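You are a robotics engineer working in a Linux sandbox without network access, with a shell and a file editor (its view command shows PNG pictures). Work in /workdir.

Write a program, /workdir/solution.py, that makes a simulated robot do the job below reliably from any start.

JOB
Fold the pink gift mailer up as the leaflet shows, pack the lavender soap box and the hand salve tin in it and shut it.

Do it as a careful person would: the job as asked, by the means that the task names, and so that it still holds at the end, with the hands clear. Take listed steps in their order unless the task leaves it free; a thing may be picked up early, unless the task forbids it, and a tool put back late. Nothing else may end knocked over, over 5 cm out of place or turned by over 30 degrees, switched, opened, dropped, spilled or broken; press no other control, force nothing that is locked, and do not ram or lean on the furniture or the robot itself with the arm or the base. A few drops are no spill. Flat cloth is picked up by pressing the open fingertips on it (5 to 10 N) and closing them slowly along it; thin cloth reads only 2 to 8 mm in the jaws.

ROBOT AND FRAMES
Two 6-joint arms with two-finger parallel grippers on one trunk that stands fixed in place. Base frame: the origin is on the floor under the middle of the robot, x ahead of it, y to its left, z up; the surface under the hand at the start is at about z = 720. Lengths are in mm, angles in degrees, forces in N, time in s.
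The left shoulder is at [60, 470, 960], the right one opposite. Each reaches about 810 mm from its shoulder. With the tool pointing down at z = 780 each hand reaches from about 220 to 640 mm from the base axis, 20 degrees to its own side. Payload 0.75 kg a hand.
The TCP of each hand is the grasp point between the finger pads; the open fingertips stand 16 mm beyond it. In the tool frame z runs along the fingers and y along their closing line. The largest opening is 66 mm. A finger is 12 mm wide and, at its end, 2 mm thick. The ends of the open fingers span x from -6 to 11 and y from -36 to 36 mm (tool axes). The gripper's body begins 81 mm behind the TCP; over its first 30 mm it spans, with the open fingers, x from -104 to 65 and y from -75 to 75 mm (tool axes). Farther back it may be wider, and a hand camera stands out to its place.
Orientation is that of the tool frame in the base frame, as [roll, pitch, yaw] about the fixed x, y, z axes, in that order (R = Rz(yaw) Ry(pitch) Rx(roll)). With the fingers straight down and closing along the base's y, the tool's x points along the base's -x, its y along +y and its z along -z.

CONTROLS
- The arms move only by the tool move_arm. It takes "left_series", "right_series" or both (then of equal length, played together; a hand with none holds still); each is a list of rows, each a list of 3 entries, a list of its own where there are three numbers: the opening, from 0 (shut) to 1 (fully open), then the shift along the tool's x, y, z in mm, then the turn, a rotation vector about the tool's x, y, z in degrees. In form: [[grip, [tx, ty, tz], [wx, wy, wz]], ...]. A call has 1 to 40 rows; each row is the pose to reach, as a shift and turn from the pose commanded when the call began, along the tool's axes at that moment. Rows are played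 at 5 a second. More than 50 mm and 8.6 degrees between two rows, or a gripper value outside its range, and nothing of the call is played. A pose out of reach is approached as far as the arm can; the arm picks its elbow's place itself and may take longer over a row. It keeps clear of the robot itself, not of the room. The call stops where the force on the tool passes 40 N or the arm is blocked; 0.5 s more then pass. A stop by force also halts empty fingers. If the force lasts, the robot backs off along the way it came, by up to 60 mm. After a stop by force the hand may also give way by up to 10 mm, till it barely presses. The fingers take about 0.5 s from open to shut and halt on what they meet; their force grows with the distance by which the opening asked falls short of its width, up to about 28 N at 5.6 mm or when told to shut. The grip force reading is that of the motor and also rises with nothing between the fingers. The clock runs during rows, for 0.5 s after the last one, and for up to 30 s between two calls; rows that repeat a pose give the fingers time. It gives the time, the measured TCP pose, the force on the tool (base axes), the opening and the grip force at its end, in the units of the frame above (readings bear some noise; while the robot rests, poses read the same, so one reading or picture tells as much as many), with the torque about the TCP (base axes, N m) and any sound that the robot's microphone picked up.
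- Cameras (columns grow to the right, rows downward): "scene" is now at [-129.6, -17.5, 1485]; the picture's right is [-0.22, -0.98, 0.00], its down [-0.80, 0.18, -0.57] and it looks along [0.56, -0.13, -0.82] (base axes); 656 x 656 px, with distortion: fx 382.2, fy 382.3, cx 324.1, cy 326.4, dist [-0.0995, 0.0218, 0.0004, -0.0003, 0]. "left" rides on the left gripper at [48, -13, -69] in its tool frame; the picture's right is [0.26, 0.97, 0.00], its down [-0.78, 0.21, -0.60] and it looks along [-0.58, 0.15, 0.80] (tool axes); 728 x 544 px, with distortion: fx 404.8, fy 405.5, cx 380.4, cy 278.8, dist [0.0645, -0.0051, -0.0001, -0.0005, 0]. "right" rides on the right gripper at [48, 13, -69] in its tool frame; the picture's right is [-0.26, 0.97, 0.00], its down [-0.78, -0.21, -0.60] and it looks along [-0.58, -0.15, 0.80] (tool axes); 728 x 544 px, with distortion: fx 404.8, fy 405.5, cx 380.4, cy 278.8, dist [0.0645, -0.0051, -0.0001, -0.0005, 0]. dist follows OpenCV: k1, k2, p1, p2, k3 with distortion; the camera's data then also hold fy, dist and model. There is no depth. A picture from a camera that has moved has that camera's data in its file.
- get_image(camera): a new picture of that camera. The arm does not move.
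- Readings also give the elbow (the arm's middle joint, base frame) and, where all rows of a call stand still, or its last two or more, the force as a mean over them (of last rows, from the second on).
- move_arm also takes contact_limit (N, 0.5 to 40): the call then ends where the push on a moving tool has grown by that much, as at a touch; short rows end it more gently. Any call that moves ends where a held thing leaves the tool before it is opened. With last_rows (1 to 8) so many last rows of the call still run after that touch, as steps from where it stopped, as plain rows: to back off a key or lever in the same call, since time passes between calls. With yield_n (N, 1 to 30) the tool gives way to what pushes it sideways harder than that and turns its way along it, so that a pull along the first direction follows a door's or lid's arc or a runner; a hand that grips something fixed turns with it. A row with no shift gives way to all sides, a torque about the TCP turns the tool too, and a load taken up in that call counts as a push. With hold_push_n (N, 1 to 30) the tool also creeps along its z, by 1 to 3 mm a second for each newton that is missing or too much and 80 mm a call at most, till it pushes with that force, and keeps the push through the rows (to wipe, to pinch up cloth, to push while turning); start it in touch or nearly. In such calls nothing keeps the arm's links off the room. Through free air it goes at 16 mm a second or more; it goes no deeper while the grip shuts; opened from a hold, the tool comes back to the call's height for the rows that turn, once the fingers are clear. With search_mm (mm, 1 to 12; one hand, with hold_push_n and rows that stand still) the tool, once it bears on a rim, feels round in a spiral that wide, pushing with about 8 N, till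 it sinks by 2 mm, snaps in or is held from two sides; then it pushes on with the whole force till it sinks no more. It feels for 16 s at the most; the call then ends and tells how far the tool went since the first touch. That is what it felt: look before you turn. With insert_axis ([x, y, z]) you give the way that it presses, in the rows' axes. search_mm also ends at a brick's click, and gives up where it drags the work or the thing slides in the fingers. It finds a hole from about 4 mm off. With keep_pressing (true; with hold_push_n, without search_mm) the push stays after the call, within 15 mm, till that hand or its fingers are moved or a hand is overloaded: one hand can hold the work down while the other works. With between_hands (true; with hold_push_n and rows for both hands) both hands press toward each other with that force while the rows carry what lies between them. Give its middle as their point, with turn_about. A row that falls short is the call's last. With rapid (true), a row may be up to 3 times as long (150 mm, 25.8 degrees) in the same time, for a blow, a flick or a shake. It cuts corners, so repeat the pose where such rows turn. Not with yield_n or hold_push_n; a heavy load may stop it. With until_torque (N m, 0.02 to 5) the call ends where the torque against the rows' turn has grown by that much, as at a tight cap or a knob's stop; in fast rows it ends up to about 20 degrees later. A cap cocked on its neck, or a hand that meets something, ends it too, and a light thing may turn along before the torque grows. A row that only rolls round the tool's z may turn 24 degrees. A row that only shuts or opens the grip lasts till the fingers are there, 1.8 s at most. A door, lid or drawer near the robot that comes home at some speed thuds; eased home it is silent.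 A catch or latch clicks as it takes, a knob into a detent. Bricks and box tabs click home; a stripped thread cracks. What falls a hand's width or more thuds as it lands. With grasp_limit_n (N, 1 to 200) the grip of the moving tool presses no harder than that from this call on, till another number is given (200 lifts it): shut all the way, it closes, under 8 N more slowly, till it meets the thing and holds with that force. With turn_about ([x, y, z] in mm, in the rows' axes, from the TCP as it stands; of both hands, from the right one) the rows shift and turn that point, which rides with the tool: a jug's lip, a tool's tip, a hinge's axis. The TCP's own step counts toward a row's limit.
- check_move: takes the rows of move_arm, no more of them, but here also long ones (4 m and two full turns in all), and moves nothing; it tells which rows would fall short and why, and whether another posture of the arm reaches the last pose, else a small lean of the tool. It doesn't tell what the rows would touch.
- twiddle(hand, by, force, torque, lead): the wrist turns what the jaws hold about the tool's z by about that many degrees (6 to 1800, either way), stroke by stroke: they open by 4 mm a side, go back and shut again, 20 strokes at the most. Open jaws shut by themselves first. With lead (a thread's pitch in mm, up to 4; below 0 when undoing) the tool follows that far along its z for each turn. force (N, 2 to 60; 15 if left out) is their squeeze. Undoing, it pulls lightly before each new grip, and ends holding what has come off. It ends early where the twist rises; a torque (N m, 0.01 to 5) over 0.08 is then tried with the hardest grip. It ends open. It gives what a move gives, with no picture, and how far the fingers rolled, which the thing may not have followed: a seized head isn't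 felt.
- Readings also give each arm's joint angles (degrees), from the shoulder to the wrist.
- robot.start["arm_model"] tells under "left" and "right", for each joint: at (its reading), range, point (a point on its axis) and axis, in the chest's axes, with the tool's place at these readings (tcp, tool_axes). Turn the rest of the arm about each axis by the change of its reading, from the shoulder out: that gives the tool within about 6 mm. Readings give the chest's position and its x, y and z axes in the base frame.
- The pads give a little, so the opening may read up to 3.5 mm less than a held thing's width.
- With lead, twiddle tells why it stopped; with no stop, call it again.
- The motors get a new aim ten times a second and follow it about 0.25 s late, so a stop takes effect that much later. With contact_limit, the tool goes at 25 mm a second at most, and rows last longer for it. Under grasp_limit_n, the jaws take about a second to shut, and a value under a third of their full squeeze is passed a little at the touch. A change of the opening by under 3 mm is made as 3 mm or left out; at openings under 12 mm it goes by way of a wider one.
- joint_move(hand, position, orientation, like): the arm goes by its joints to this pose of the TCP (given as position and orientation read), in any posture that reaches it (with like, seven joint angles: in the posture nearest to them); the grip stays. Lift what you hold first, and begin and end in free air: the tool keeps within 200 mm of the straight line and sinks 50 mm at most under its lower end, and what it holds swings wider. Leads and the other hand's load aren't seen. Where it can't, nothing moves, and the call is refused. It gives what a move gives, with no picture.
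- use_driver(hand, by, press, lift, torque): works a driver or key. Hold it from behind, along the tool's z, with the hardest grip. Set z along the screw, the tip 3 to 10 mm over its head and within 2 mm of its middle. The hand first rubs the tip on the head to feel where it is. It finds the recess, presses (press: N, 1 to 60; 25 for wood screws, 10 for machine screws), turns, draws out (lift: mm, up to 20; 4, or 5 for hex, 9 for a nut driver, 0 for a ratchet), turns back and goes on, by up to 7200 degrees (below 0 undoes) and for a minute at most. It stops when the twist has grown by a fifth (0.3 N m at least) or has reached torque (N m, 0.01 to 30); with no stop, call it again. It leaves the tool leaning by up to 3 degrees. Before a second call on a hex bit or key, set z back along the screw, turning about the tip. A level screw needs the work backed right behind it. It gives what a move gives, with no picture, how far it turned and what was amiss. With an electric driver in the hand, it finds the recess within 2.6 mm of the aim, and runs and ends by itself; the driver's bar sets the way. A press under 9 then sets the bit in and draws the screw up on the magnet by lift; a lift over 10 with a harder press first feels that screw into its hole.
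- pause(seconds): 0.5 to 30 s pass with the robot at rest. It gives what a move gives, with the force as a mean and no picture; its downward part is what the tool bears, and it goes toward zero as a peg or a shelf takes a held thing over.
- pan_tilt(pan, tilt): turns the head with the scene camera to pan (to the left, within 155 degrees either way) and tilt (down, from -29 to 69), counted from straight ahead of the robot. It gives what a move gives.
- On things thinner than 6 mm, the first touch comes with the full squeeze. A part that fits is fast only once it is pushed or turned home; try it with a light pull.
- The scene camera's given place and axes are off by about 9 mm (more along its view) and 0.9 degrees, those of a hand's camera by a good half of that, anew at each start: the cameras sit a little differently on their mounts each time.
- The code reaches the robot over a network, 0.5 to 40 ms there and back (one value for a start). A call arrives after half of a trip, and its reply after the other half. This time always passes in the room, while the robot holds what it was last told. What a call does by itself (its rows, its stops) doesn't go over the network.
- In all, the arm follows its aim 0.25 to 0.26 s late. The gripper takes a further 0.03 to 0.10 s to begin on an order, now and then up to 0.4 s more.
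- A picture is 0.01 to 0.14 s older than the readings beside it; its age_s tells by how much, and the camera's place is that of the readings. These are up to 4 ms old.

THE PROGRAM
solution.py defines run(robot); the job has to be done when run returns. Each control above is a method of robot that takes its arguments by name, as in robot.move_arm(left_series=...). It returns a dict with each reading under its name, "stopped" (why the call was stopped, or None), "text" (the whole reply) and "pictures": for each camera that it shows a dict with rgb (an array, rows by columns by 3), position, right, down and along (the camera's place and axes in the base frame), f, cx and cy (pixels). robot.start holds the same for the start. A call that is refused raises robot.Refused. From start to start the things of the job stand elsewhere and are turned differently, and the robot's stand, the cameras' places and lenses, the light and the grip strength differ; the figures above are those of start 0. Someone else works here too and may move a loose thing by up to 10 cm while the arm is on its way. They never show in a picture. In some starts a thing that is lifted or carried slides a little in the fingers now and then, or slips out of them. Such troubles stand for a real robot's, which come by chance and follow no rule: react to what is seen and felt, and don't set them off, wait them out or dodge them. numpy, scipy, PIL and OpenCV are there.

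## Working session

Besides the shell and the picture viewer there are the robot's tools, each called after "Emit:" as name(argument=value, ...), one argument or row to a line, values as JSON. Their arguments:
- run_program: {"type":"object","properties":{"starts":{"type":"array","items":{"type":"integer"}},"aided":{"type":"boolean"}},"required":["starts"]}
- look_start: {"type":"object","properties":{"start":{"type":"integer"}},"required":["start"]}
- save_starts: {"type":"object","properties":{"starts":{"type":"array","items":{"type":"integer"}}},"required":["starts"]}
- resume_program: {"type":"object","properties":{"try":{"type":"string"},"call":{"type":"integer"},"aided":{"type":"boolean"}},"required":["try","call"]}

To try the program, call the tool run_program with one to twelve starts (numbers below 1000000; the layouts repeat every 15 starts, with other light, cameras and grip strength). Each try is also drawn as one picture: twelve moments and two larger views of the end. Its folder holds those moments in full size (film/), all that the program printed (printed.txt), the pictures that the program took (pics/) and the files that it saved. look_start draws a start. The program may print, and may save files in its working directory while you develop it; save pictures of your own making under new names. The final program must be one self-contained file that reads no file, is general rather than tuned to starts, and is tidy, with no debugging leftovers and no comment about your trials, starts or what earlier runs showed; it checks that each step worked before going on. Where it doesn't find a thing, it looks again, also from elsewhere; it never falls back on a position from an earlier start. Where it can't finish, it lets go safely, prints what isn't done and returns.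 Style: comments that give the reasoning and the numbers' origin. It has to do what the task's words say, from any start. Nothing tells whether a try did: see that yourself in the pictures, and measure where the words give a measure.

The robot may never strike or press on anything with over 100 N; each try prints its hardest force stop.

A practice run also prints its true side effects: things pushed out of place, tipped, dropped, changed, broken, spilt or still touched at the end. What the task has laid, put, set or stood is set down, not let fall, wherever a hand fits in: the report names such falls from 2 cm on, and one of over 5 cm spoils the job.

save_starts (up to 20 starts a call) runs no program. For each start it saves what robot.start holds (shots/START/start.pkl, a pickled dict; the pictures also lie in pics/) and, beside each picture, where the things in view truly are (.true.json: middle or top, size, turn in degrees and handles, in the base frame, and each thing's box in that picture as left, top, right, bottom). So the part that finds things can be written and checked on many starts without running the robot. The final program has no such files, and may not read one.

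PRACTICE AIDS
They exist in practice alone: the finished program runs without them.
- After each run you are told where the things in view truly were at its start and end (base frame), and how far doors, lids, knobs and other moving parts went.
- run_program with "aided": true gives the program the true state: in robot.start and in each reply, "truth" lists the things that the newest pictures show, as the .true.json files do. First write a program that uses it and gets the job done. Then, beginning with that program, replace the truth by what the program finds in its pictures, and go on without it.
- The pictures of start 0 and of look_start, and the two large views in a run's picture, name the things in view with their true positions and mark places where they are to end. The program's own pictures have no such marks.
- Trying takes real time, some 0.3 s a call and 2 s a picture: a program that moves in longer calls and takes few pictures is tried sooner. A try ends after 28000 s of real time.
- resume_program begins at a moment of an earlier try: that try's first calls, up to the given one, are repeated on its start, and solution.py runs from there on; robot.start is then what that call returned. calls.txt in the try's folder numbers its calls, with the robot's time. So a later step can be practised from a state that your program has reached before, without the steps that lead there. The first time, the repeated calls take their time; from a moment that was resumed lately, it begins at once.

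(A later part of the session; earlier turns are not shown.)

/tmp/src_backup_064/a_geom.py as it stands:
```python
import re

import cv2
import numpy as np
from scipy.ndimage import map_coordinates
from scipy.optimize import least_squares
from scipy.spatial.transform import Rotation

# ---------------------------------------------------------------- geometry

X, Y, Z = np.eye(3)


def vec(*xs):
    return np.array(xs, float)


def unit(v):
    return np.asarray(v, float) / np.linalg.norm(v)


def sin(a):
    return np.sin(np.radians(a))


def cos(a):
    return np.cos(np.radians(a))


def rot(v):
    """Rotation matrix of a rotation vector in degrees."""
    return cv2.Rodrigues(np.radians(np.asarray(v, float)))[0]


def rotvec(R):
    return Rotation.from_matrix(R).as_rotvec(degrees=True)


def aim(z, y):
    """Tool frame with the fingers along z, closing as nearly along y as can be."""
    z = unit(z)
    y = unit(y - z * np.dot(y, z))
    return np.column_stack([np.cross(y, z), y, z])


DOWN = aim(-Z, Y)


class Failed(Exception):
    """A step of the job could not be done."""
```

```bash
cd /workdir && cat src/f_fold.py
```

```text
# ---------------------------------------------------------------- folding the walls

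# Places (x, y, yaw) of the mailer at which the wrists reach what they have to: to start the back ear,
# to roll the back wall over, for the other walls, and to pack. At yaw -90 the lid points away from the robot.
NEAR = (297.0, 18.0, -90.0)
MIDDLE = (352.0, 10.0, -95.0)
WORK = (402.0, 15.0, -90.0)
PACK = (385.0, -15.0, -90.0)
ANY_ANGLE = range(0, 101, 10)
# How a side flap's outer wall, top and inner wall rest: flat, once stood up, once rolled over, and done.
SIDE_FOLDS = [(0, 0, 0), (45, 10, 12), (51, 45, 58), (90, 90, 90)]


def spring(angle, length):
    """Torque (N mm) of a crease of this length while it is folded to this angle; it yields from 12 degrees on."""
    return 0.0138 * length * min(angle, 12 + 0.44 * (angle - 12))


def sink(R, grip):
    """How far the lowest corner of the fingers' ends lies below their middle."""
    return 6 * abs(R[2, 0]) + (grip * OPENING / 2 + 2) * abs(R[2, 1])


class Folder(Watcher):
    """Folds the walls. A crease keeps only 0.56 of what it is folded past 12 degrees, so each is overfolded."""

    def other(self, arm):
        return self.left if arm is self.right else self.right

    def tool(self, toward_wrist, closing, camera):
        """Tool frame from directions in the mailer's frame; the camera comes on the side given."""
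        m = self.mailer
        R = aim(-m.way(*toward_wrist), m.way(*closing))
        return R if R[:, 0] @ m.way(*camera) > 0 else R @ rot(180 * Z)

    def lies_at(self, place, shift, turn):
        off = self.mailer.place - place
        return np.hypot(*off[:2]) < shift and abs(off[2]) < turn

    def press(self, arm, u, v, R, grip=0.0, force=17.0, above=60, w=CARD):
        """Holds the mailer down with the fingertips at (u, v); left to itself it slides at under 1 N."""
        spot = self.mailer.at(u, v, w + sink(R, grip))
        self.play({arm: self.reach(arm, spot + 6 * Z, R, grip, above * Z)})
        self.go(arm, (spot,), (None, None, None, -6 * Z), step=3)
        tip, A = arm.pose()
        if grip:
            # Both fingertips are to bear alike, so a slant of the line between them is taken out.
            R = rot(np.degrees(A[2, 1]) * unit(np.cross(Z, A[:, 1]))) @ R
        self.go(arm, (vec(*spot[:2], tip[2]), R, None, -force * Z), step=3)
        D(f"   press {arm.name} h {tip[2] - spot[2]:.1f} slant {66 * A[2, 1]:.1f} F {arm.force}")

    def hold_flap(self, arm):
        """Holds the mailer by the flat side wall on this hand's side; open fingers keep it from turning."""
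        s = -arm.side
        self.press(arm, 153 * s, 0, self.tool((0.68 * s, 0, 0.73), (0, 1, 0), (s, 0, -1)), 1.0, 18)

    def leave_flap(self, arm):
        self.let_go(arm, (arm.goal[0] + self.mailer.way(-arm.side, 0, 1) * 90,))

    def drag(self, place):
        """Slides the mailer under the fingertips of both hands, which press on its flat side walls."""
        m = self.mailer
        spots = {arm: vec(-135 * arm.side, -8, CARD) for arm in self.arms}
        # Near the robot the hands lean forward, so that their bodies stay clear of the deck.
        tools = {arm: attitude(arm, 25, np.interp(m.at(*spots[arm])[0], (220, 330), (30, 5)), 0) for arm in self.arms}
        for arm in self.arms:
            spots[arm][2] += sink(tools[arm], 0)
        self.play({arm: self.reach(arm, m.at(*spots[arm]) + 6 * Z, tools[arm], 0.0, vec(0, 50 * arm.side, 60))
                   for arm in self.arms})
        self.both(*[[(m.at(*spots[arm]),), (None, None, None, -10 * Z)] for arm in self.arms], step=3)
        # The fingertips slip by about a tenth of the way, and the table holds back with 3.5 N at each.
        way = 1.1 * (place - m.place)
        count = int(max(np.hypot(*way[:2]), 2.4 * abs(way[2])) / 2.5) + 1
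        places = [m.moved(m.place + way * k / count) for k in range(count + 1)]
        self.play({arm: [(b.at(*spot), tools[arm], 0.0, -10 * Z + 3.5 * unit(b.at(*spot) - a.at(*spot)))
                         for a, b in zip(places, places[1:])] for arm, spot in spots.items()})
        self.both(*[[(arm.pose()[0], None, None, -10 * Z), (None, None, None, 0), (arm.pose()[0] + 10 * Z,),
                     (arm.pose()[0] + vec(0, 100 * arm.side, 70),)] for arm in self.arms])
        self.mailer = m.moved(place)

    def bring(self, place):
        for _ in range(4):
            if self.lies_at(place, 8, 3.5):
                return
            self.drag(place)
            self.update()
        check(self.lies_at(place, 8, 3.5), "the mailer could not be slid to its place")

    def nail(self, out, lean, camera, opening=OPENING, aside=(0, 0)):
        """Tool frame that leans out over an edge, and the way from the outer fingertip to the tips' middle."""
        o = vec(*out, 0)
        R = self.tool(o * sin(lean) + Z * cos(lean) + vec(*aside, 0), o * cos(lean) - Z * sin(lean), camera)
        return R, -np.sign(R[:, 1] @ self.mailer.way(*o)) * R[:, 1] * opening / 2

    def nip(self, arm, edge, out, camera, tilt, aside=(0, 0)):
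        """Starts a flat panel's crease, since no finger gets under card that lies on the table.

        One fingertip stands just behind the crease, the other squeezes the cut edge, and the hand tips back
        on the first. The edge then stays some 8 mm off the table."""
        m = self.mailer
        o = m.way(*out, 0)
        heel, slant = m.at(*edge, CARD + 6 * np.hypot(*aside)) - OPENING * o, 0.0

        def at(lean, off=0.0, up=0.0):
            R, nail = self.nail(out, lean - slant, camera, aside=aside)
            return heel - nail + off * o + up * Z, R

        def touch(finger, *stop):
            """The height at which a fingertip is read while it bears on what lies under it."""
            arm.bearing = finger
            self.go(arm, at(*stop), (None, None, None, -6 * Z), (), step=3)
            tip, R = arm.pose()
            self.go(arm, (arm.goal[0] + 2 * Z, None, None, 0))
            return (tip + R @ finger)[2]

        self.play({arm: self.reach(arm, *at(0, 5, 8), 1.0, 50 * Z)})
        # The outer fingertip has to hang within a millimetre of the table, so both are measured by touch;
        # 11 mm out, it is clear of the tabs on a side flap's edge.
        inner = at(0)[1].T @ (heel - at(0)[0])
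        on_card, on_table = touch(inner, -1, 5), touch(-inner, 5.5, 11, 3.6)
        D(f"   nip heel {on_card - heel[2]:.1f} slant {np.degrees((on_table + CARD - on_card) / OPENING):.1f}")
        heel[2], slant = on_card, np.degrees((on_table + CARD - on_card) / OPENING)
        # At 4.5 degrees the outer fingertip hangs 5.2 mm below the inner one, which so clears the card.
        self.go(arm, at(4.5, 11, 2.5), (*at(4.5, -1, 2.5), None, -1.5 * o), (), step=3)
        arm.bearing = inner
        self.go(arm, at(2.3, -1), (None, None, None, -15 * Z - 0.5 * o), step=3)
        # 6.5 N carry the edge up by friction, and are far from buckling the card.
        self.go(arm, (None, None, 0.0), (), (), at(1.6, -1), (), (), grasp_limit_n=6.5)
        T(self, "nipped", arm)
        # The inner fingertip sticks on the card and would use up the squeeze, so the hand pushes after it with 3 N.
        self.go(arm, (*at(1, -1), None, -15 * Z - 3 * o),
                *[at(a, -1) for a in (0.3, -0.5, -2, -4, *np.arange(-8, -tilt, -6), -tilt)])
        T(self, "tilted", arm)
        held = arm.width
        self.call("pause", seconds=3)
        self.go(arm, (None, None, 1.0), (None, None, None, 0), at(-tilt, 5, 8), at(0, 7, 25), grasp_limit_n=200)
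        arm.bearing = np.zeros(3)
        # With the panel between them the fingers stay over 55 mm apart.
        check(held > 55, "the fingers slid over the card's edge")

    def ear_grasp(self, wall, under=0.0, back=0.0, ear=None):
        """Pose that holds the right back ear while the back wall is folded so far.

        The ear is bent in at first, to keep the hand off the table, and out at last, for the same reason.
        At first the hand is also rolled ahead by 11 degrees, which keeps the wrist inside its range."""
        ear = np.interp(wall, (12, 100, 155), (50, 0, -55)) if ear is None else ear
        R, t = self.mailer.folded({"back": wall, "right back ear": ear}).frame("right back ear")
        d, roll = vec(cos(30), sin(30), 0), np.interp(wall, (12, 50), (-11, 0))
        return t + R @ (vec(112, 90, CARD / 2 + under) + back * d), aim(-R @ d, R @ Z) @ rot(roll * Z)

    def start_back_ear(self):
        arm, other = self.right, self.left
        self.bring(NEAR)
        self.hold_flap(other)
        self.update()
        self.nip(arm, (144.9, 86), (1, 0), (0, -1, 0), 30, (0, -0.12))
        self.go(arm, (arm.goal[0] + vec(0, -60, 60),))
        self.leave_flap(other)
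        check(self.update({"right back ear": ANY_ANGLE})["right back ear"] > 9, "the back ear still lies flat")

    def take_low_ear(self):
        """Gets hold of the right back ear; the long lid makes the flat back wall too heavy to start by its edge."""
        arm, other = self.right, self.left
        self.bring(MIDDLE)
        mark(self, "moved")
        self.press(other, -20, 40, self.tool((-0.6, -0.1, 0.8), (0, 1, 0), (-1, 0, -1)))
        self.update()
        m, R = self.mailer, self.ear_grasp(12)[1]
        # With the fingers half open, the lower one runs along the table and under the ear's edge.
        low = m.at(112, 90, 3.5) + np.sign(R[2, 1]) * R[:, 1] * OPENING / 4
        d = m.way(cos(15), sin(15), 0)
        start = low + 45 * d
        self.bend_wrist(arm, -1)
        self.play({arm: self.reach(arm, start + 5 * Z, R, 0.5, vec(0, -30, 100))})
        self.go(arm, (start,), (start - 15 * d, None, None, -2 * d), (start - 22 * d + 4 * Z,), step=4)
        T(self, "under", arm, expect={"right back ear": 20})
        self.go(arm, (low + 5 * Z, None, None, 0), step=6)
        self.go(arm, (self.ear_grasp(4, 8)[0], None, 0.3), (*self.ear_grasp(12), 0.0), (), step=4)
        T(self, "pinched", arm, other, expect={"right back ear": 50, "back": 12})
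        self.let_go(other, (other.goal[0] + m.way(-0.5, 0, 1) * 40,))
        self.hold_flap(other)
        return 12

    def take_raised_ear(self):
        """Gets hold of the right back ear where the back wall is already part of the way up."""
        arm = self.right
        self.bring(MIDDLE)
        self.hold_flap(self.left)
        folds = self.update({"back": ANY_ANGLE, "right back ear": ANY_ANGLE})
        wall, ear = folds["back"], folds["right back ear"]
        tip, R = self.ear_grasp(wall, 0, 60, ear)
        self.bend_wrist(arm, -1)
        self.play({arm: self.reach(arm, tip, R, 0.6, vec(-30, -60, 100))})
        self.go(arm, self.ear_grasp(wall, ear=ear), (None, None, 0.0), ())
        return wall

    def raise_back(self):
        arm, other = self.right, self.left
        folds = self.update({"back": ANY_ANGLE, "right back ear": ANY_ANGLE})
        wall, ear = folds["back"], folds["right back ear"]
        if wall > 74:
            return
        if wall < 15 and ear < 9:
            self.start_back_ear()
        wall = self.take_low_ear() if wall < 15 and ear < 40 else self.take_raised_ear()
        check(arm.width > 1, "the fingers missed the back ear")
        self.go(arm, *[self.ear_grasp(a) for a in (*np.arange(wall + 8, 145, 10), 150)], step=8)
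        T(self, "rolled", arm, expect={"back": 150, "right back ear": -48})
        # The ears' roots bear on the floor from 136 degrees on. Pressed on to 143, the wall comes to rest at 84.
        self.go(arm, (None, None, None, -18 * Z), ())
        T(self, "pressed", arm, expect={"back": 150, "right back ear": -48})
        self.call("pause", seconds=12)
        self.go(arm, (None, None, None, 0), *[self.ear_grasp(a) for a in range(140, 99, -10)],
                self.ear_grasp(86, ear=5), step=10)
        off_ear = self.ear_grasp(86, 0, 60, 5)
        self.go(arm, (None, None, 0.5), off_ear, (off_ear[0] + vec(0, -60, 100),))
        self.go_home(arm)
        self.leave_flap(other)
        self.expect({"back": 85, "right back ear": -5, "left back ear": -10})
        check(self.update({"back": ANY_ANGLE})["back"] > 74, "the back wall does not stand")

    def front_push(self, angle, edge_push=0.0):
        """The stop at which the outer finger's flat inside bears on the front wall, folded to this angle."""
        m = self.mailer
        o = m.way(0, -1, 0)
        lean, opening = np.interp(angle, (90, 150), (12, 25)), np.interp(angle, (60, 100), (OPENING, 32))
        R, nail = self.nail((0, -1), lean, (-1, 0, 0), opening)
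        ray, normal = o * cos(angle) + Z * sin(angle), Z * cos(angle) - o * sin(angle)
        # The fingertip reaches this far past the wall's edge, so that the edge cannot slip off it.
        depth = np.interp(angle, (9, 45, 75), (7.5, 8, 15))
        along = o * sin(lean) + Z * cos(lean) if angle < 90 - lean else ray
        # The spot lies left of the thumb notch; it moves right as the wall rises, to stay in the wrist's range.
        edge = m.at(np.interp(angle, (15, 70), (-42, -32)), -59.1, CARD / 2) + 62.8 * ray - CARD / 2 * normal
        force = spring(angle, 180) / (62.8 - depth) * normal - edge_push * ray
        return edge - depth * along + nail, R, opening / OPENING, force

    def raise_front(self):
        arm = self.right
        wall = self.update({"front": ANY_ANGLE})["front"]
        if wall > 70:
            return
        self.bring(WORK)
        self.hold_flap(self.left)
        self.update()
        m, o = self.mailer, self.mailer.way(0, -1, 0)
        if wall < 25:
            self.nip(arm, (55, -121.9), (0, -1), (-1, 0, 0), 32)
            R, nail = self.nail((0, -1), 12, (-1, 0, 0))
            foot = m.at(-42, -121.9, 1.5) + nail
            self.go(arm, (foot + 5 * o + 20 * Z, R), (foot + 5 * o + 10 * Z,))
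            self.go(arm, (foot + 4 * o,), (foot - 2 * o, None, None, -3 * o), (), step=5)
            # Low down the finger lifts the edge by friction, so it pushes 2.5 N toward the crease.
            lift = [self.front_push(a, np.interp(a, (20, 45), (2.5, 0))) for a in (12, 15, 20, 25, 32, 40, 48)]
            self.go(arm, *lift, step=10)
            T(self, "48", arm, self.left, expect={"front": 48})
            wall = 48
        else:
            tip, R, grip, _ = self.front_push(wall)
            self.play({arm: self.reach(arm, tip + 12 * o, R, grip, 60 * Z)})
        self.go(arm, *[self.front_push(a) for a in (*np.arange(wall + 8, 140, 8), 143)], step=10)
        self.go(arm, (self.front_push(152)[0], None, None, -17 * Z), ())
        self.call("pause", seconds=10)
        T(self, "pressed", arm, expect={"front": 152})
        self.go(arm, *[(*self.front_push(a)[:3], 0) for a in (145, 130, 110, 90, 72)], (m.at(-30, -68, 100),), step=15)
        self.go(arm, (m.at(120, -60, 130),), (m.at(220, -30, 130),))
        self.leave_flap(self.left)
        self.expect({"front": 85, "right front ear": -10, "left front ear": -10})
        check(self.update({"front": ANY_ANGLE})["front"] > 70, "the front wall does not stand")

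    def fold_ear(self, arm, wall):
        """Sweeps an ear in with the shut fingertips, low down, where the push does not tip its wall."""
        m, s, e = self.mailer, -arm.side, 1 if wall == "back" else -1
        ear = f"{arm.name} {wall} ear"

        def at(angle, r, force=1.0):
            # As it follows the ear round, the hand turns away from the wall and the lid above it.
            k = np.interp(angle, (45, 135), (0, 1))
            b = k * (28 if e > 0 else -17)
            R = self.tool((s * cos(b), -sin(b), 1.25 - 0.25 * k), (s * sin(b), cos(b), -0.45 * k * (e > 0)), (-s, 0, 1))
            A, t = m.folded({ear: angle}).frame(ear)
            n = A[:, 2]
            tip = t + A @ vec(s * (89.75 + r), e * 77, 0) - n * (6 * abs(n @ R[:, 0]) + 2 * abs(n @ R[:, 1]))
            return vec(*tip[:2], TABLE + 14), R, 0.0, force * spring(angle, 58) / r * n

        out = m.way(s, 0, 0)
        start, R = at(0, 47)[:2]
        start = start + m.way(0, e, 0) * 32
        self.play({arm: self.reach(arm, start + 25 * out + 15 * Z, R, 0.0, 25 * Z)})
        # Folded to 155 degrees, the ear comes to rest at 80.
        sweep = [at(a, np.interp(a, (0, 45, 90, 155), (47, 43, 35, 42))) for a in (*range(0, 151, 15), 155)]
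        self.go(arm, (start,), *sweep, step=12)
        T(self, ear, arm, expect={ear: 155})
        back = [at(a, r, 0) for a, r in ((135, 43), (115, 45), (95, 47), (75, 48))]
        self.go(arm, *back, (back[-1][0] + 20 * out,), (back[-1][0] + 55 * out + 20 * Z,), step=15)
        self.expect({ear: 82})

    def fold_ears(self, arm):
        walls = {f"{arm.name} {wall} ear": wall for wall in ("back", "front")}
        folds = self.update()
        self.bring(WORK)
        self.hold_flap(self.other(arm))
        for ear, wall in walls.items():
            if folds[ear] < 55:
                self.update()
                self.fold_ear(arm, wall)
        self.leave_flap(self.other(arm))
        self.go(arm, (arm.goal[0] + self.mailer.way(-arm.side, 0, 1) * 60,))
        # A front ear is so small in the picture that its wall's angle has to be found along with it.
        pairs = [(wall, ear) for ear in (85, -8) for wall in (82, 76, 88)]
        folds = self.update({f"{arm.name} back ear": (85, -8), f"front, {arm.name} front ear": pairs})
        check(all(folds[ear] > 45 for ear in walls), f"the {arm.name} ears are not folded in")
        # A folded ear is seen edge on, so the picture tells its angle only roughly.
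        self.expect(dict.fromkeys(walls, 82))

    def hold_wall(self, arm, place):
        """Takes hold of a finished side wall and draws the mailer to a place by it."""
        s = -arm.side
        R = self.tool((0, -sin(32), cos(32)), (1, 0, 0), (0, -1, 0))
        self.play({arm: self.reach(arm, self.mailer.at(89.8 * s, 0, 38), R, 24 / OPENING, 55 * Z)})
        self.go(arm, (None, None, 0.0), (), ())
        # Outer wall, ear and inner wall together read 8 mm.
        check(5 < arm.width < 12, f"the fingers missed the {arm.name} wall")
        self.update()
        m, to = self.mailer, self.mailer.moved(place)
        turn = to.R @ m.R.T
        self.go(arm, (to.at(0, 0) + turn @ (arm.goal[0] - m.at(0, 0)), turn @ arm.goal[1]), (None, None, None, -5 * Z),
                step=10, turn=3)
        self.mailer = to

    def hold_left_ear(self, wall):
        """Pinches a folded ear and presses it down, which stands its wall upright."""
        arm, m = self.left, self.mailer
        # The back ear is held swung out by 20 degrees, which keeps this hand 60 mm away from the other one.
        v, swung, lean, grip = (32, 20, 48, 0.5) if wall == "back" else (-30, 0, 15, 0.7)
        toward_wrist = -sin(lean) * sin(swung), -sin(lean) * cos(swung), cos(lean)
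        R = self.tool(toward_wrist, (cos(swung), -sin(swung), 0), (0, -1, 0))
        u = -90.5 - 0.42 * swung
        self.play({arm: self.reach(arm, m.at(u, v, 48), R, grip, 55 * Z)})
        self.go(arm, (None, None, 0.0), (), (), grasp_limit_n=6)
        self.go(arm, (m.at(u, 0.7 * v, 39), None, None, -6 * Z), (), step=4)
        T(self, "ear held", arm)
        check(arm.width > 1, f"the fingers missed the left {wall} ear")

    def unhand(self, arm, *stops):
        self.go(arm, (None, None, None, 0), (None, None, 0.45), (arm.goal[0] + 70 * Z,), *stops, grasp_limit_n=200)

    def side_stop(self, arm, u, w, lean, opening=0.0, force=(0, 0)):
        """The stop with the inner fingertip at (u, w), leaning outward; force is outward and upward."""
        s, m = -arm.side, self.mailer
        closing = vec(s * cos(lean), 0, -sin(lean))
        # Over the box the hand leans to the front as well. That keeps its body 20 mm off the lid, and keeps it
        # from pointing along the forearm, where the wrist would whirl round. The fingers stay 6 mm off the front wall.
        front = np.interp(lean, (0, 22, 38, 56), (34, 38, 36, 26)) * np.interp(u, (105, 170), (1, 0))
        up = vec(s * sin(lean), 0, cos(lean))
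        R = self.tool(up * cos(front) - Y * sin(front), closing, (0, -1, 0))
        tip = m.at(*vec(s * u, 0.32 * front, w) + closing * opening / 2 + up * 6 * sin(front))
        return tip, R, opening / OPENING, m.R @ vec(s * force[0], 0, force[1])

    def curl(self, arm, angle, r, lean):
        """The stop that holds the inner wall at this angle off the outer one, r mm from their crease.

        The outer finger stays at the outer wall, so the hand's squeeze does the folding and the box stays put."""
        u, w = 86.6 - r * sin(angle) - CARD / 2 * cos(angle), 66 - r * cos(angle)
        return self.side_stop(arm, u, w, lean, (95 - u) / cos(lean))

    def start_side(self, arm):
        """Takes a hold on the mailer with the other hand and, if the side flap still lies flat, starts it."""
        s, other, flat = -arm.side, self.other(arm), self.mailer.folds[arm.name + " outer"] < 20
        if arm is self.left:
            self.hold_wall(other, WORK)
            if flat:
                # Held swung out, the back ear has lost some of its fold. Under 78 degrees it jams the rising wall.
                self.update()
                self.fold_ear(arm, "back")
        elif flat:
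            self.bring(WORK)
            self.hold_flap(other)
        if flat:
            self.update()
            self.nip(arm, (224.1 * s, -6), (s, 0), (0, 1, 0), 30)
            self.go(arm, (arm.goal[0] + self.mailer.way(s, 0, 1) * 80,))
            self.expect({f"{arm.name} inner": 9})
        if arm is self.right:
            # Held by the far flap, the floor would lift off the table as this wall goes up.
            if flat:
                self.let_go(other, (other.goal[0] + self.mailer.way(-0.3, 0, 1) * 100, None, 0.0))
            self.press(other, -10, -14, self.tool((-0.48, -0.07, 0.87), (0, 1, 0), (1, 0, 1)), above=90)
        # Only with the wrist bent backward do the joints' ranges last for the whole roll.
        self.bend_wrist(arm, -1)
        self.play({arm: self.swing(arm, *self.side_stop(arm, 260, 150, 45)[:3])})
        self.update()

    def raise_side(self, arm):
        """Stands the side flap up and ends astride it, with its inner wall over the ears."""
        def at(*stop):
            return self.side_stop(arm, *stop)

        name, outside = arm.name, self.mailer.way(-arm.side, 0, 0.5) * 50
        outer, top = (self.mailer.folds[f"{name} {panel}"] for panel in ("outer", "top"))
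        # The fingertip's way round the wall's foot: angle, distance, and the hand's opening.
        way = (20, 118, 0), (32, 113, 0), (45, 104, 0), (60, 93, 0), (75, 84, 10), (88, 81, 25)
        arc = [at(93.2 + r * cos(a), r * sin(a), 50, opening, (-1, 0.4))
               for a, r, opening in way if a > min(outer, 50) - 20]
        if outer < 20:
            self.play({arm: self.reach(arm, *at(232, 8, 37)[:3], 40 * Z)})
            self.go(arm, at(230, 2, 37), at(220, 2, 37, 0, (-2.5, 0)), at(218, 10, 40, 0, (-2.5, 0.4)),
                    at(215, 23, 45, 0, (-2, 0.4)), step=4)
            T(self, "under", arm, expect={f"{name} inner": 20, f"{name} outer": 7})
        else:
            self.play({arm: self.reach(arm, *(arc[0] if top < 30 else at(135, 88, 68, 40))[:3], outside)})
        if top < 30:
            self.go(arm, *arc, step=10)
            # Of the two creases at the top, the one that is folded farther grows the softer and takes the rest of
            # the fold. It has to be the outer one, so the fingertip pushes 6 mm from the inner, where it has no lever.
            self.go(arm, at(90, 80, 54, 30, (-2.5, 0)), at(86, 78, 58, 30, (-3, -3)), at(83, 74, 62, 30, (-3, -7)),
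                    at(81, 70, 62, 30, (-3, -10)), (), step=4)
        else:
            # Rolled over once, the flap is a hook, and the outer finger has to right it.
            self.go(arm, at(79, 80, 68, 40, (-1.5, 0)), step=5)
        T(self, "bent", arm)
        self.go(arm, at(81, 71, 62, 30, (0, -4)), step=4)
        self.expect({f"{name} outer": 89, f"{name} top": 42, f"{name} inner": 30 if top < 30 else 70})
        T(self, "astride", arm)

    def curl_side(self, arm):
        """Folds the top down and curls the inner wall into the box, till its tabs come near the floor."""
        # With the ears out of the way the top folds right down; 20 N are enough for a stiff one.
        self.go(arm, self.side_stop(arm, 81, 70, 62, 30, (0, -6)), self.side_stop(arm, 81, 66, 62, 30, (-3, -20)), (),
                step=4)
        T(self, "ridge", arm)
        self.go(arm, self.side_stop(arm, 78, 66, 56, 31),
                *[self.curl(arm, *g) for g in ((55, 30, 36), (45, 40, 22), (32, 48, 9), (22, 50, 3))], step=5, turn=5)
        T(self, "curl 22", arm, expect={f"{arm.name} outer": 90, f"{arm.name} inner": 83, f"{arm.name} top": 75})
        mark(self, "curl" + arm.name)

    def ease_back_wall(self, angle):
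        """Lets the back wall lean out by an angle; the left hand holds its ear 37 mm from it."""
        self.go(self.left, (self.left.pose()[0] + 37 * sin(angle) * Z, None, None, 0), ())
        T(self, "eased", self.left)

    def lock_side(self, arm):
        """Squeezes the inner wall against the outer one and pushes it down, so that its tabs go into their slots."""
        # The side wall's top rises while the tabs cross the floor. A back wall that is drawn in past 91 degrees
        # would get under its end then, and keep it from coming down again.
        if arm is self.right and self.mailer.folds["back"] > 88.5:
            self.ease_back_wall(self.mailer.folds["back"] - 87.5)
        self.go(arm, *[self.curl(arm, *g) for g in ((14, 46, 0), (7, 42, 0), (0, 38, 0))], step=3)
        # Once let go, a wall whose tabs are out comes back worse creased, so the fingers stay till the tabs click.
        for k, squeeze in enumerate((7, 7, 10, 5, 7)):
            if k:
                # The fingers shut again while they rise, which lifts the tabs off the floor.
                self.go(arm, (None, None, 22 / OPENING, 0), (self.curl(arm, 0, 43, 0)[0],), grasp_limit_n=200)
            self.go(arm, (self.curl(arm, 0, 35 if k else 38, 0)[0], None, 0.0), (), ())
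            T(self, "squeezed", arm, expect={f"{arm.name} outer": 90, f"{arm.name} inner": 110, f"{arm.name} top": 70})
            # Outer wall, ear and inner wall read 8 or 9 mm; more means that the tabs drag on the floor.
            if arm.width > 11:
                continue
            # With a light grip the fingers slide down the wall, and drag the inner wall along.
            self.go(arm, (), (), (), grasp_limit_n=squeeze)
            self.go(arm, (None, None, None, -1.4 * squeeze * Z), (self.curl(arm, 0, 46, 0)[0],), (), step=4)
            T(self, f"slid {self.clicks} ff {self.reply[arm.name + '_finger_force']}", arm)
            if self.clicks:
                break
            if arm is self.right and k < 2:
                self.ease_back_wall(3)
        # Should the wall spring open again, only wide open fingers let go of it without lifting the box.
        above = arm.goal[0] + self.mailer.way(-arm.side, 0, 4) * 80
        self.go(arm, (None, None, None, 0), (None, None, 1.0), (), (above,), grasp_limit_n=200)

    def seat_side(self, arm, force):
        """Presses on the wall's top, which drives its tabs right home."""
        s, m = -arm.side, self.mailer
        # The fingers' 12 mm wide ends lie across the wall, so that they cannot slip off it.
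        R = self.tool((0, -0.5, 1), (0, 1, 0), (-s, 0, 0))
        self.play({arm: self.reach(arm, m.at(88 * s, -5, 80), R, 0.0, 20 * Z)})
        self.go(arm, (m.at(88 * s, -5, 67),), (None, None, None, -force * Z), (), (), step=5)
        T(self, "seated", arm)
        self.let_go(arm, (arm.goal[0] + 50 * Z,), (arm.goal[0] + m.way(s, 0, 0.4) * 170,))
        self.go_home(arm)

    def roll_side(self, arm):
        """Rolls a side wall over the ears till its tabs click into their slots."""
        s, other, outer = -arm.side, self.other(arm), arm.name + " outer"
        side = f"{outer}, {arm.name} top, {arm.name} inner"
        stands = self.update({side: SIDE_FOLDS})[outer] > 75
        if not stands:
            self.start_side(arm)
            self.raise_side(arm)
            self.go(other, (None, None, 0.35 * (other is self.right), 0), (other.goal[0] + 95 * Z,),
                    (self.mailer.at(-130 * s, -30, 130),))
        if arm is self.right:
            # While a wall leans out by 7 degrees or more, its ear stands too high for the side wall to go down.
            self.hold_left_ear("front")
            self.unhand(other)
            self.hold_left_ear("back")
        else:
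            self.go_home(other)
        self.expect({f"{arm.name} back ear": 90, f"{arm.name} front ear": 90, "front": 88, "back": 88})
        self.update()
        self.clicks = 0
        if not stands:
            self.curl_side(arm)
            self.lock_side(arm)
        self.seat_side(arm, 15)
        # The wall stands only with its tabs in their slots, but they may be no more than half in till they click.
        if not self.clicks and self.update({side: SIDE_FOLDS[::-1]})[outer] > 75:
            self.seat_side(arm, 21)
        if arm is self.right:
            self.unhand(other, (self.mailer.at(-250, -30, 150),))
        check(self.update({side: SIDE_FOLDS[::-1]})[outer] > 75, f"the {arm.name} wall does not stand")
        self.expect(dict.fromkeys(side.split(", "), 90))
```

```bash
cd /workdir && cat src/a_geom.py src/b_arm.py
```

```text
import re
from collections import namedtuple
from contextlib import suppress

import cv2
import numpy as np
from scipy.ndimage import map_coordinates
from scipy.optimize import least_squares
from scipy.spatial.transform import Rotation

# ---------------------------------------------------------------- geometry

X, Y, Z = np.eye(3)


def vec(*xs):
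    return np.array(xs, float)


def unit(v):
    return np.asarray(v, float) / np.linalg.norm(v)


def sin(a):
    return np.sin(np.radians(a))


def cos(a):
    return np.cos(np.radians(a))


def rot(v):
    """Rotation matrix of a rotation vector in degrees."""
    return cv2.Rodrigues(np.radians(np.asarray(v, float)))[0]


def rotvec(R):
    return Rotation.from_matrix(R).as_rotvec(degrees=True)


def aim(z, y):
    """Tool frame with the fingers along z, closing as nearly along y as can be."""
    z = unit(z)
    y = unit(y - z * np.dot(y, z))
    return np.column_stack([np.cross(y, z), y, z])


DOWN = aim(-Z, Y)


class Failed(Exception):
    """A step of the job could not be done."""


def check(holds, otherwise):
    if not holds:
        raise Failed(otherwise)


# ---------------------------------------------------------------- the arms

# Link lengths and joint ranges are those of robot.start["arm_model"].
UPPER = vec(60, 0, 300)
FOREARM = 300.0
HAND = 199.8
# The ranges are cut by 1.5 degrees for the friction's lead, and the elbow's short of the stretched arm.
LOW, HIGH = vec(-173.5, -102.5, 20, -173.5, -103.5, -173.5), vec(173.5, 68.5, 176.5, 173.5, 124.5, 173.5)
FLANGE = np.array([[0, 0, 1], [0, 1, 0], [-1, 0, 0]], float)
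# Friction leaves each joint this far (degrees) behind its aim, whichever way it last moved: so much
# when it bears nothing, and so much more for each N m.
BAND = vec(0.27, 0.1, 0.09, 0.22, 0.13, 0.42)
BAND_LOADED = vec(0, 0.097, 0.155, 0.15, 0.18, 0)
# Degrees by which each joint sags for each N m of the arm's own weight.
SAG = vec(0, 0.165, 0.155, 0.6, 0.6, 0)
# Degrees by which each joint gives for each N m that a push on the fingers puts on it.
GIVE = vec(1.2, 0.24, 0.26, 1.5, 1.3, 1.5)
OPENING = 66.0
# Middle of the fingers' ends in the tool frame.
TIP = vec(2.5, 0, 16)


class Arm:
    """Kinematics of one arm, with the errors of its readings that calibration finds."""

    def __init__(self, name, reading):
        self.name = name
        self.side = 1.0 if name == "left" else -1.0
        self.shoulder = vec(60, 470 * self.side, 960)
        self.home = vec(330, 300 * self.side, 930)
        # Errors: joint zeros (6), shift (3) and lean (2) of the stand, shift and turn of the camera (6).
        self.errors = np.zeros(17)
        self.grip = 1.0
        self.way = np.zeros(6)
        self.push = np.zeros(3)
        self.bearing = np.zeros(3)
        self.read(reading)
        self.command = self.nominal(self.q)
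        self.goal = self.pose()
        picture = reading["pictures"][name]
        p, R = self.command
        self.mount = R.T @ (picture["position"] - p), R.T @ axes_of(picture)

    def read(self, reading):
        # The pose is given more finely than the joint angles, so they are worked back from it.
        near = np.array(reading[self.name + "_joint angles"], float)[[0, 1, 3, 4, 5, 6]]
        R = Rotation.from_euler("xyz", reading[self.name + "_orientation"], degrees=True).as_matrix()
        q = self.solve(np.array(reading[self.name + "_position"], float), R, near)
        self.q = near if q is None else q
        self.width = reading[self.name + "_gripper_width"]
        self.force = np.array(reading[self.name + "_wrist_force"], float)

    def nominal(self, q):
        s = self.side
        upper = rot(-s * q[0] * Z) @ rot(q[1] * Y)
        fore = upper @ rot((q[2] - 90) * Y)
        hand = fore @ rot(-s * q[3] * X) @ rot(q[4] * Y) @ rot(-s * q[5] * X)
        return self.shoulder + upper @ UPPER + fore[:, 0] * FOREARM + hand[:, 0] * HAND, hand @ FLANGE

    def solve(self, p, R, near):
        """Joint angles for a pose as read (elbow up), or None where it is out of reach.

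        near: joint angles to keep close to, or the sign that the wrist's bend shall have."""
        s = self.side
        d = p - HAND * R[:, 2] - self.shoulder
        far, upper = np.linalg.norm(d), np.linalg.norm(UPPER)
        if far >= upper + FOREARM:
            return None
        crook = np.degrees(np.arctan2(UPPER[0], UPPER[2]))
        at_shoulder = np.degrees(np.arccos((upper**2 + far**2 - FOREARM**2) / (2 * upper * far)))
        at_elbow = np.degrees(np.arccos((upper**2 + FOREARM**2 - far**2) / (2 * upper * FOREARM)))
        q0 = -s * np.degrees(np.arctan2(d[1], d[0]))
        q1 = 90 - np.degrees(np.arcsin(d[2] / far)) - at_shoulder - crook
        q2 = 180 + crook - at_elbow
        M = (rot(-s * q0 * Z) @ rot((q1 + q2 - 90) * Y)).T @ R @ FLANGE.T
        a, b, c = np.degrees([np.arctan2(M[1, 0], -M[2, 0]), np.arccos(np.clip(M[0, 0], -1, 1)),
                              np.arctan2(M[0, 1], M[0, 2])])
        both = [vec(q0, q1, q2, -s * a, b, -s * c),
                vec(q0, q1, q2, -s * a % 360 - 180, -b, -s * c % 360 - 180)]
        if np.isscalar(near):
            return both[int(near < 0)]
        return min((near + (q - near + 180) % 360 - 180 for q in both), key=lambda q: np.abs(q - near).sum())

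    def pose(self, q=None, errors=None):
        """Where the fingertips' middle truly is, and the tool's axes."""
        e = self.errors if errors is None else errors
        p, R = self.nominal((self.q if q is None else q) + e[:6])
        lean = rot([e[9], e[10], 0])
        return self.shoulder + e[6:9] + lean @ (p + R @ TIP - self.shoulder), lean @ R

    def joints(self, tip, R, near):
        """The joint readings at which the fingertips truly are at this pose, or None."""
        e = self.errors
        back = rot([e[9], e[10], 0]).T
        q = self.solve(self.shoulder + back @ (tip - R @ TIP - self.shoulder - e[6:9]), back @ R, near)
        return q - e[:6] if q is not None and (q - e[:6] > LOW).all() and (q - e[:6] < HIGH).all() else None

    def joints_or_lean(self, tip, R, near):
        """As joints; at the edge of its reach the hand may lean by up to 8 degrees to get the fingertips there."""
        q = self.joints(tip, R, near)
        if q is not None:
            return q

        def misses(q):
            p, A = self.pose(q)
            return np.r_[p - tip, rotvec(A @ R.T) / 8]

        for start in self.solve(tip - R @ TIP, R, near), self.q if np.isscalar(near) else near:
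            if start is not None:
                fit = least_squares(misses, np.clip(start, LOW, HIGH), bounds=(LOW, HIGH), max_nfev=30)
                if np.linalg.norm(fit.fun) < 1:
                    return fit.x
        raise Failed(f"the {self.name} hand cannot reach {np.round(tip)}")

    def goal_joints(self):
        with suppress(Failed):
            return self.joints_or_lean(*self.goal, self.q)
        return self.q

    def camera(self, q=None, errors=None):
        e = self.errors if errors is None else errors
        tip, R = self.pose(q, e)
        return tip + R @ (self.mount[0] + e[11:14] - TIP), R @ rot(e[14:17]) @ self.mount[1]

    def torques(self, q, push):
        """Torques on the joints (N m): from the arm's weight, and from a force that pushes the fingertips."""
        s = self.side
        upper = rot(-s * q[0] * Z) @ rot(q[1] * Y)
        fore = upper @ rot((q[2] - 90) * Y)
        p, R = self.nominal(q)
        elbow, wrist = self.shoulder + upper @ UPPER, p - HAND * R[:, 2]
        pivots = np.array([self.shoulder, self.shoulder, elbow, wrist, wrist, wrist])
        axes = np.array([-s * Z, upper[:, 1], upper[:, 1], -s * fore[:, 0], (fore @ rot(-s * q[3] * X))[:, 1],
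                         -s * R[:, 2]])

        def of(force, at, joints):
            return 1e-3 * (np.cross(at - pivots, force) * axes).sum(1) * (np.arange(6) < joints)

        # Masses of the maker's links: upper arm, forearm, wrist and gripper.
        weight = (of(-7.75 * Z, 0.3 * self.shoulder + 0.7 * elbow, 2) + of(-7.16 * Z, 0.37 * elbow + 0.63 * wrist, 3)
                  + of(-1.13 * Z, wrist + 45 * R[:, 2], 5) + of(-5.89 * Z, p + R @ vec(-12, 0, -100), 6))
        return weight, of(push, p + R @ (TIP + self.bearing), 6)

    def lead(self, q, force):
        """How far the aim must lie from q for the arm to come to rest at q, pressing with this force."""
        weight, push = self.torques(q, -force)
        return self.way * (BAND + BAND_LOADED * np.abs(weight + push)) - SAG * weight - GIVE * push

    def row(self, q, grip):
        p0, R0 = self.command
        p, R = self.nominal(q)
        return [float(np.clip(grip, 0, 1)), (R0.T @ (p - p0)).tolist(), rotvec(R0.T @ R).tolist()]

    def aims(self, path):
        """Joint aims for a path of true poses, each led by the friction band."""
        near, out = self.goal_joints(), []
        for tip, R, grip, force in path:
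            q = self.joints_or_lean(tip, R, near)
            # The lead changes sides over 0.25 degrees of travel, so that a joint that stands is left alone.
            self.way = np.clip(self.way + (q - near) / 0.125, -1, 1)
            out.append((q + self.lead(q, force), grip))
            near = q
        return out


def between(a, b, n):
    """n poses on the straight way from pose a to pose b, b being the last."""
    turn = rotvec(a[1].T @ b[1])
    return [(a[0] + (b[0] - a[0]) * k / n, a[1] @ rot(turn * k / n)) for k in range(1, n + 1)]


def rows_for(a, b, step, turn):
    return max(1, int(np.ceil(max(np.linalg.norm(b[0] - a[0]) / step,
                                  np.linalg.norm(rotvec(a[1].T @ b[1])) / turn))))


class Hands:
    """Moves both arms along paths of true fingertip poses."""

    def __init__(self, robot):
        self.robot = robot
        self.left, self.right = self.arms = Arm("left", robot.start), Arm("right", robot.start)
        self.reply, self.clicks = robot.start, 0
        for arm in self.arms:
            self.set_joints(arm, arm.q)

    def ask(self, control, **arguments):
        try:
            reply = getattr(self.robot, control)(**arguments)
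        except self.robot.Refused as why:
            raise Failed(f"{control} was refused: {why}") from None
        self.clicks += sum(line.count("click") for line in reply["text"].splitlines() if line.startswith("heard"))
        return reply

    def call(self, control, **arguments):
        self.reply = self.ask(control, **arguments)
        for arm in self.arms:
            arm.read(self.reply)

    def set_joints(self, arm, q):
        """Joint move: it can bend the wrist the other way, and it fixes the commanded pose, which is never told."""
        p, R = arm.nominal(q)
        self.call("joint_move", hand=arm.name, position=p.tolist(), like=np.insert(q, 2, 0).tolist(),
                  orientation=Rotation.from_matrix(R).as_euler("xyz", degrees=True).tolist())
        arm.aimed, arm.command = q, (p, R)

    def send(self, aims, **options):
        """Plays joint aims (with the grip) for one or both arms; steps too long for a row are split."""
        last = {arm: arm.aimed for arm in aims}
        rows = {arm: [] for arm in aims}
        for k in range(max(len(a) for a in aims.values())):
            now = {arm: a[min(k, len(a) - 1)] for arm, a in aims.items()}
            # No joint turns by over 12 degrees a row, or the hand would stray from its path.
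            n = max(max(rows_for(arm.nominal(last[arm]), arm.nominal(q), 47, 8.2),
                        int(np.abs(q - last[arm]).max() / 12) + 1) for arm, (q, _) in now.items())
            for arm, (q, grip) in now.items():
                rows[arm] += [(last[arm] + (q - last[arm]) * i / n, grip) for i in range(1, n + 1)]
                last[arm] = q
        done, count = 0, max(map(len, rows.values()))
        while done < count:
            series = {arm.name + "_series": [arm.row(*r) for r in a[done:done + 40]] for arm, a in rows.items()}
            self.call("move_arm", **series, **options)
            why = self.reply["stopped"]
            row = re.search(r"row (\d+)", why or "")
            done = min(done + (int(row[1]) if row else 40), count)
            short = [arm for arm in aims if f"{arm.name} hand out of reach" in self.reply["text"]]
            # Card that slides out from between the fingers counts as a lost hold, but is no reason to stop.
            failed = short or why and "left the tool" not in why
            for arm, a in rows.items():
                arm.aimed, arm.grip = a[done - 1]
                arm.command = arm.nominal(arm.aimed)
            # A stop leaves the commanded poses of both hands unknown by a centimetre or so, so they are set anew.
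            for arm in self.arms if why or short else ():
                if failed:
                    self.set_joints(arm, arm.q + arm.lead(arm.q, np.zeros(3)))
                    arm.goal, arm.push = arm.pose(), np.zeros(3)
                else:
                    self.set_joints(arm, arm.aimed)
            if failed:
                raise Failed("a move was stopped: " + (why or "out of reach"))

    def play(self, paths, **options):
        """paths: for each arm a list of (tip, axes, grip), one a row."""
        aims = {arm: arm.aims(path) for arm, path in paths.items()}
        for arm, path in paths.items():
            arm.goal, arm.push = path[-1][:2], path[-1][3]
        self.send(aims, **options)

    def path(self, arm, stops, step=35.0, turn=7.0):
        """Rows through stops (tip, axes, grip, force to press with); None keeps what went before."""
        out, pose, grip, push = [], arm.goal, arm.grip, arm.push
        for stop in stops:
            tip, R, g, f = (tuple(stop) + (None,) * 4)[:4]
            to = (pose[0] if tip is None else np.asarray(tip, float), pose[1] if R is None else R)
            f = push if f is None else f * np.ones(3)
            n = max(rows_for(pose, to, step, turn), int(np.linalg.norm(f - push) / 5))
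            if g is not None and abs(g - grip) > 0.05:
                n = max(n, 3)
            grip = grip if g is None else g
            out += [(p, A, grip, push + (f - push) * (k + 1) / n) for k, (p, A) in enumerate(between(pose, to, n))]
            pose, push = to, f
        return out

    def go(self, arm, *stops, step=35.0, turn=7.0, **options):
        self.play({arm: self.path(arm, stops, step, turn)}, **options)

    def both(self, left, right, step=35.0, turn=7.0):
        self.play({arm: self.path(arm, stops, step, turn) for arm, stops in zip(self.arms, (left, right))})

    def by_joints(self, arm, end, grip):
        """Rows that turn each joint evenly, and so never leave the joints' ranges."""
        start = arm.goal_joints()
        n = int(np.abs(end - start).max() / 7) + 1
        return [(*arm.pose(start + (end - start) * k / n), grip, np.zeros(3)) for k in range(1, n + 1)]

    def swing(self, arm, tip, R, grip):
        return self.by_joints(arm, arm.joints_or_lean(tip, R, np.sign(arm.q[4])), grip)

    def reach(self, arm, tip, R, grip, off):
        """Rows that swing the hand to tip + off, then go straight on to tip."""
        rows = self.swing(arm, tip + off, R, grip)
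        straight = between(rows[-1], (tip, R), rows_for(rows[-1], (tip, R), 25, 7))
        return rows + [(p, A, grip, np.zeros(3)) for p, A in straight]

    def bend_wrist(self, arm, sign):
        """Bends the wrist the way that sign tells, high up at the arm's home; rows cannot take it through straight."""
        if np.sign(arm.q[4]) != sign:
            q = np.r_[arm.joints(arm.home, DOWN, 1)[:3], 0, -15 * sign, 0]
            self.play({arm: self.by_joints(arm, q, arm.grip)})
            q[4] *= -1
            self.set_joints(arm, q)
            arm.goal = arm.pose(q)

    def let_go(self, arm, *stops):
        """Ends a press, lifts off and goes on through stops."""
        self.go(arm, (None, None, None, 0), (arm.goal[0] + 10 * Z,), *stops)

    def go_home(self, *arms):
        """Takes hands out to the sides, clear of the mailer and of the scene camera's view of it."""
        for arm in arms:
            self.bend_wrist(arm, 1)
        self.play({arm: self.swing(arm, arm.home, DOWN, 1.0) for arm in arms})

    def withdraw(self):
        """Lets go of whatever the hands touch, wherever a step broke off, and takes them home."""
        for arm in self.arms:
            arm.bearing = np.zeros(3)
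            tip, R = arm.goal = arm.pose()
            # Sprung card would carry the box along on half open fingers, so they open as far as the table lets them.
            room = 2 * (tip[2] - TABLE) / max(abs(R[2, 1]), 0.05)
            grip, back = min(max(room, arm.width + 8), OPENING) / OPENING, tip - 40 * R[:, 2]
            # The room's walls may stand close by, so the wrist is taken no farther out than the shoulder.
            out = np.clip(arm.side * (arm.shoulder - back + (HAND + TIP[2]) * R[:, 2])[1], 0, 110)
            stops = [(tip, R, grip, 0), (back + 15 * Z,), (back + 70 * Z,), (back + vec(0, out * arm.side, 80),)]
            for stop in stops if abs(tip[1]) < 280 or tip[2] < 850 else ():
                # A stop that is out of reach is left out; the others still lead away from the work.
                with suppress(Failed):
                    self.go(arm, stop, grasp_limit_n=200)
        self.go_home(*self.arms)
```

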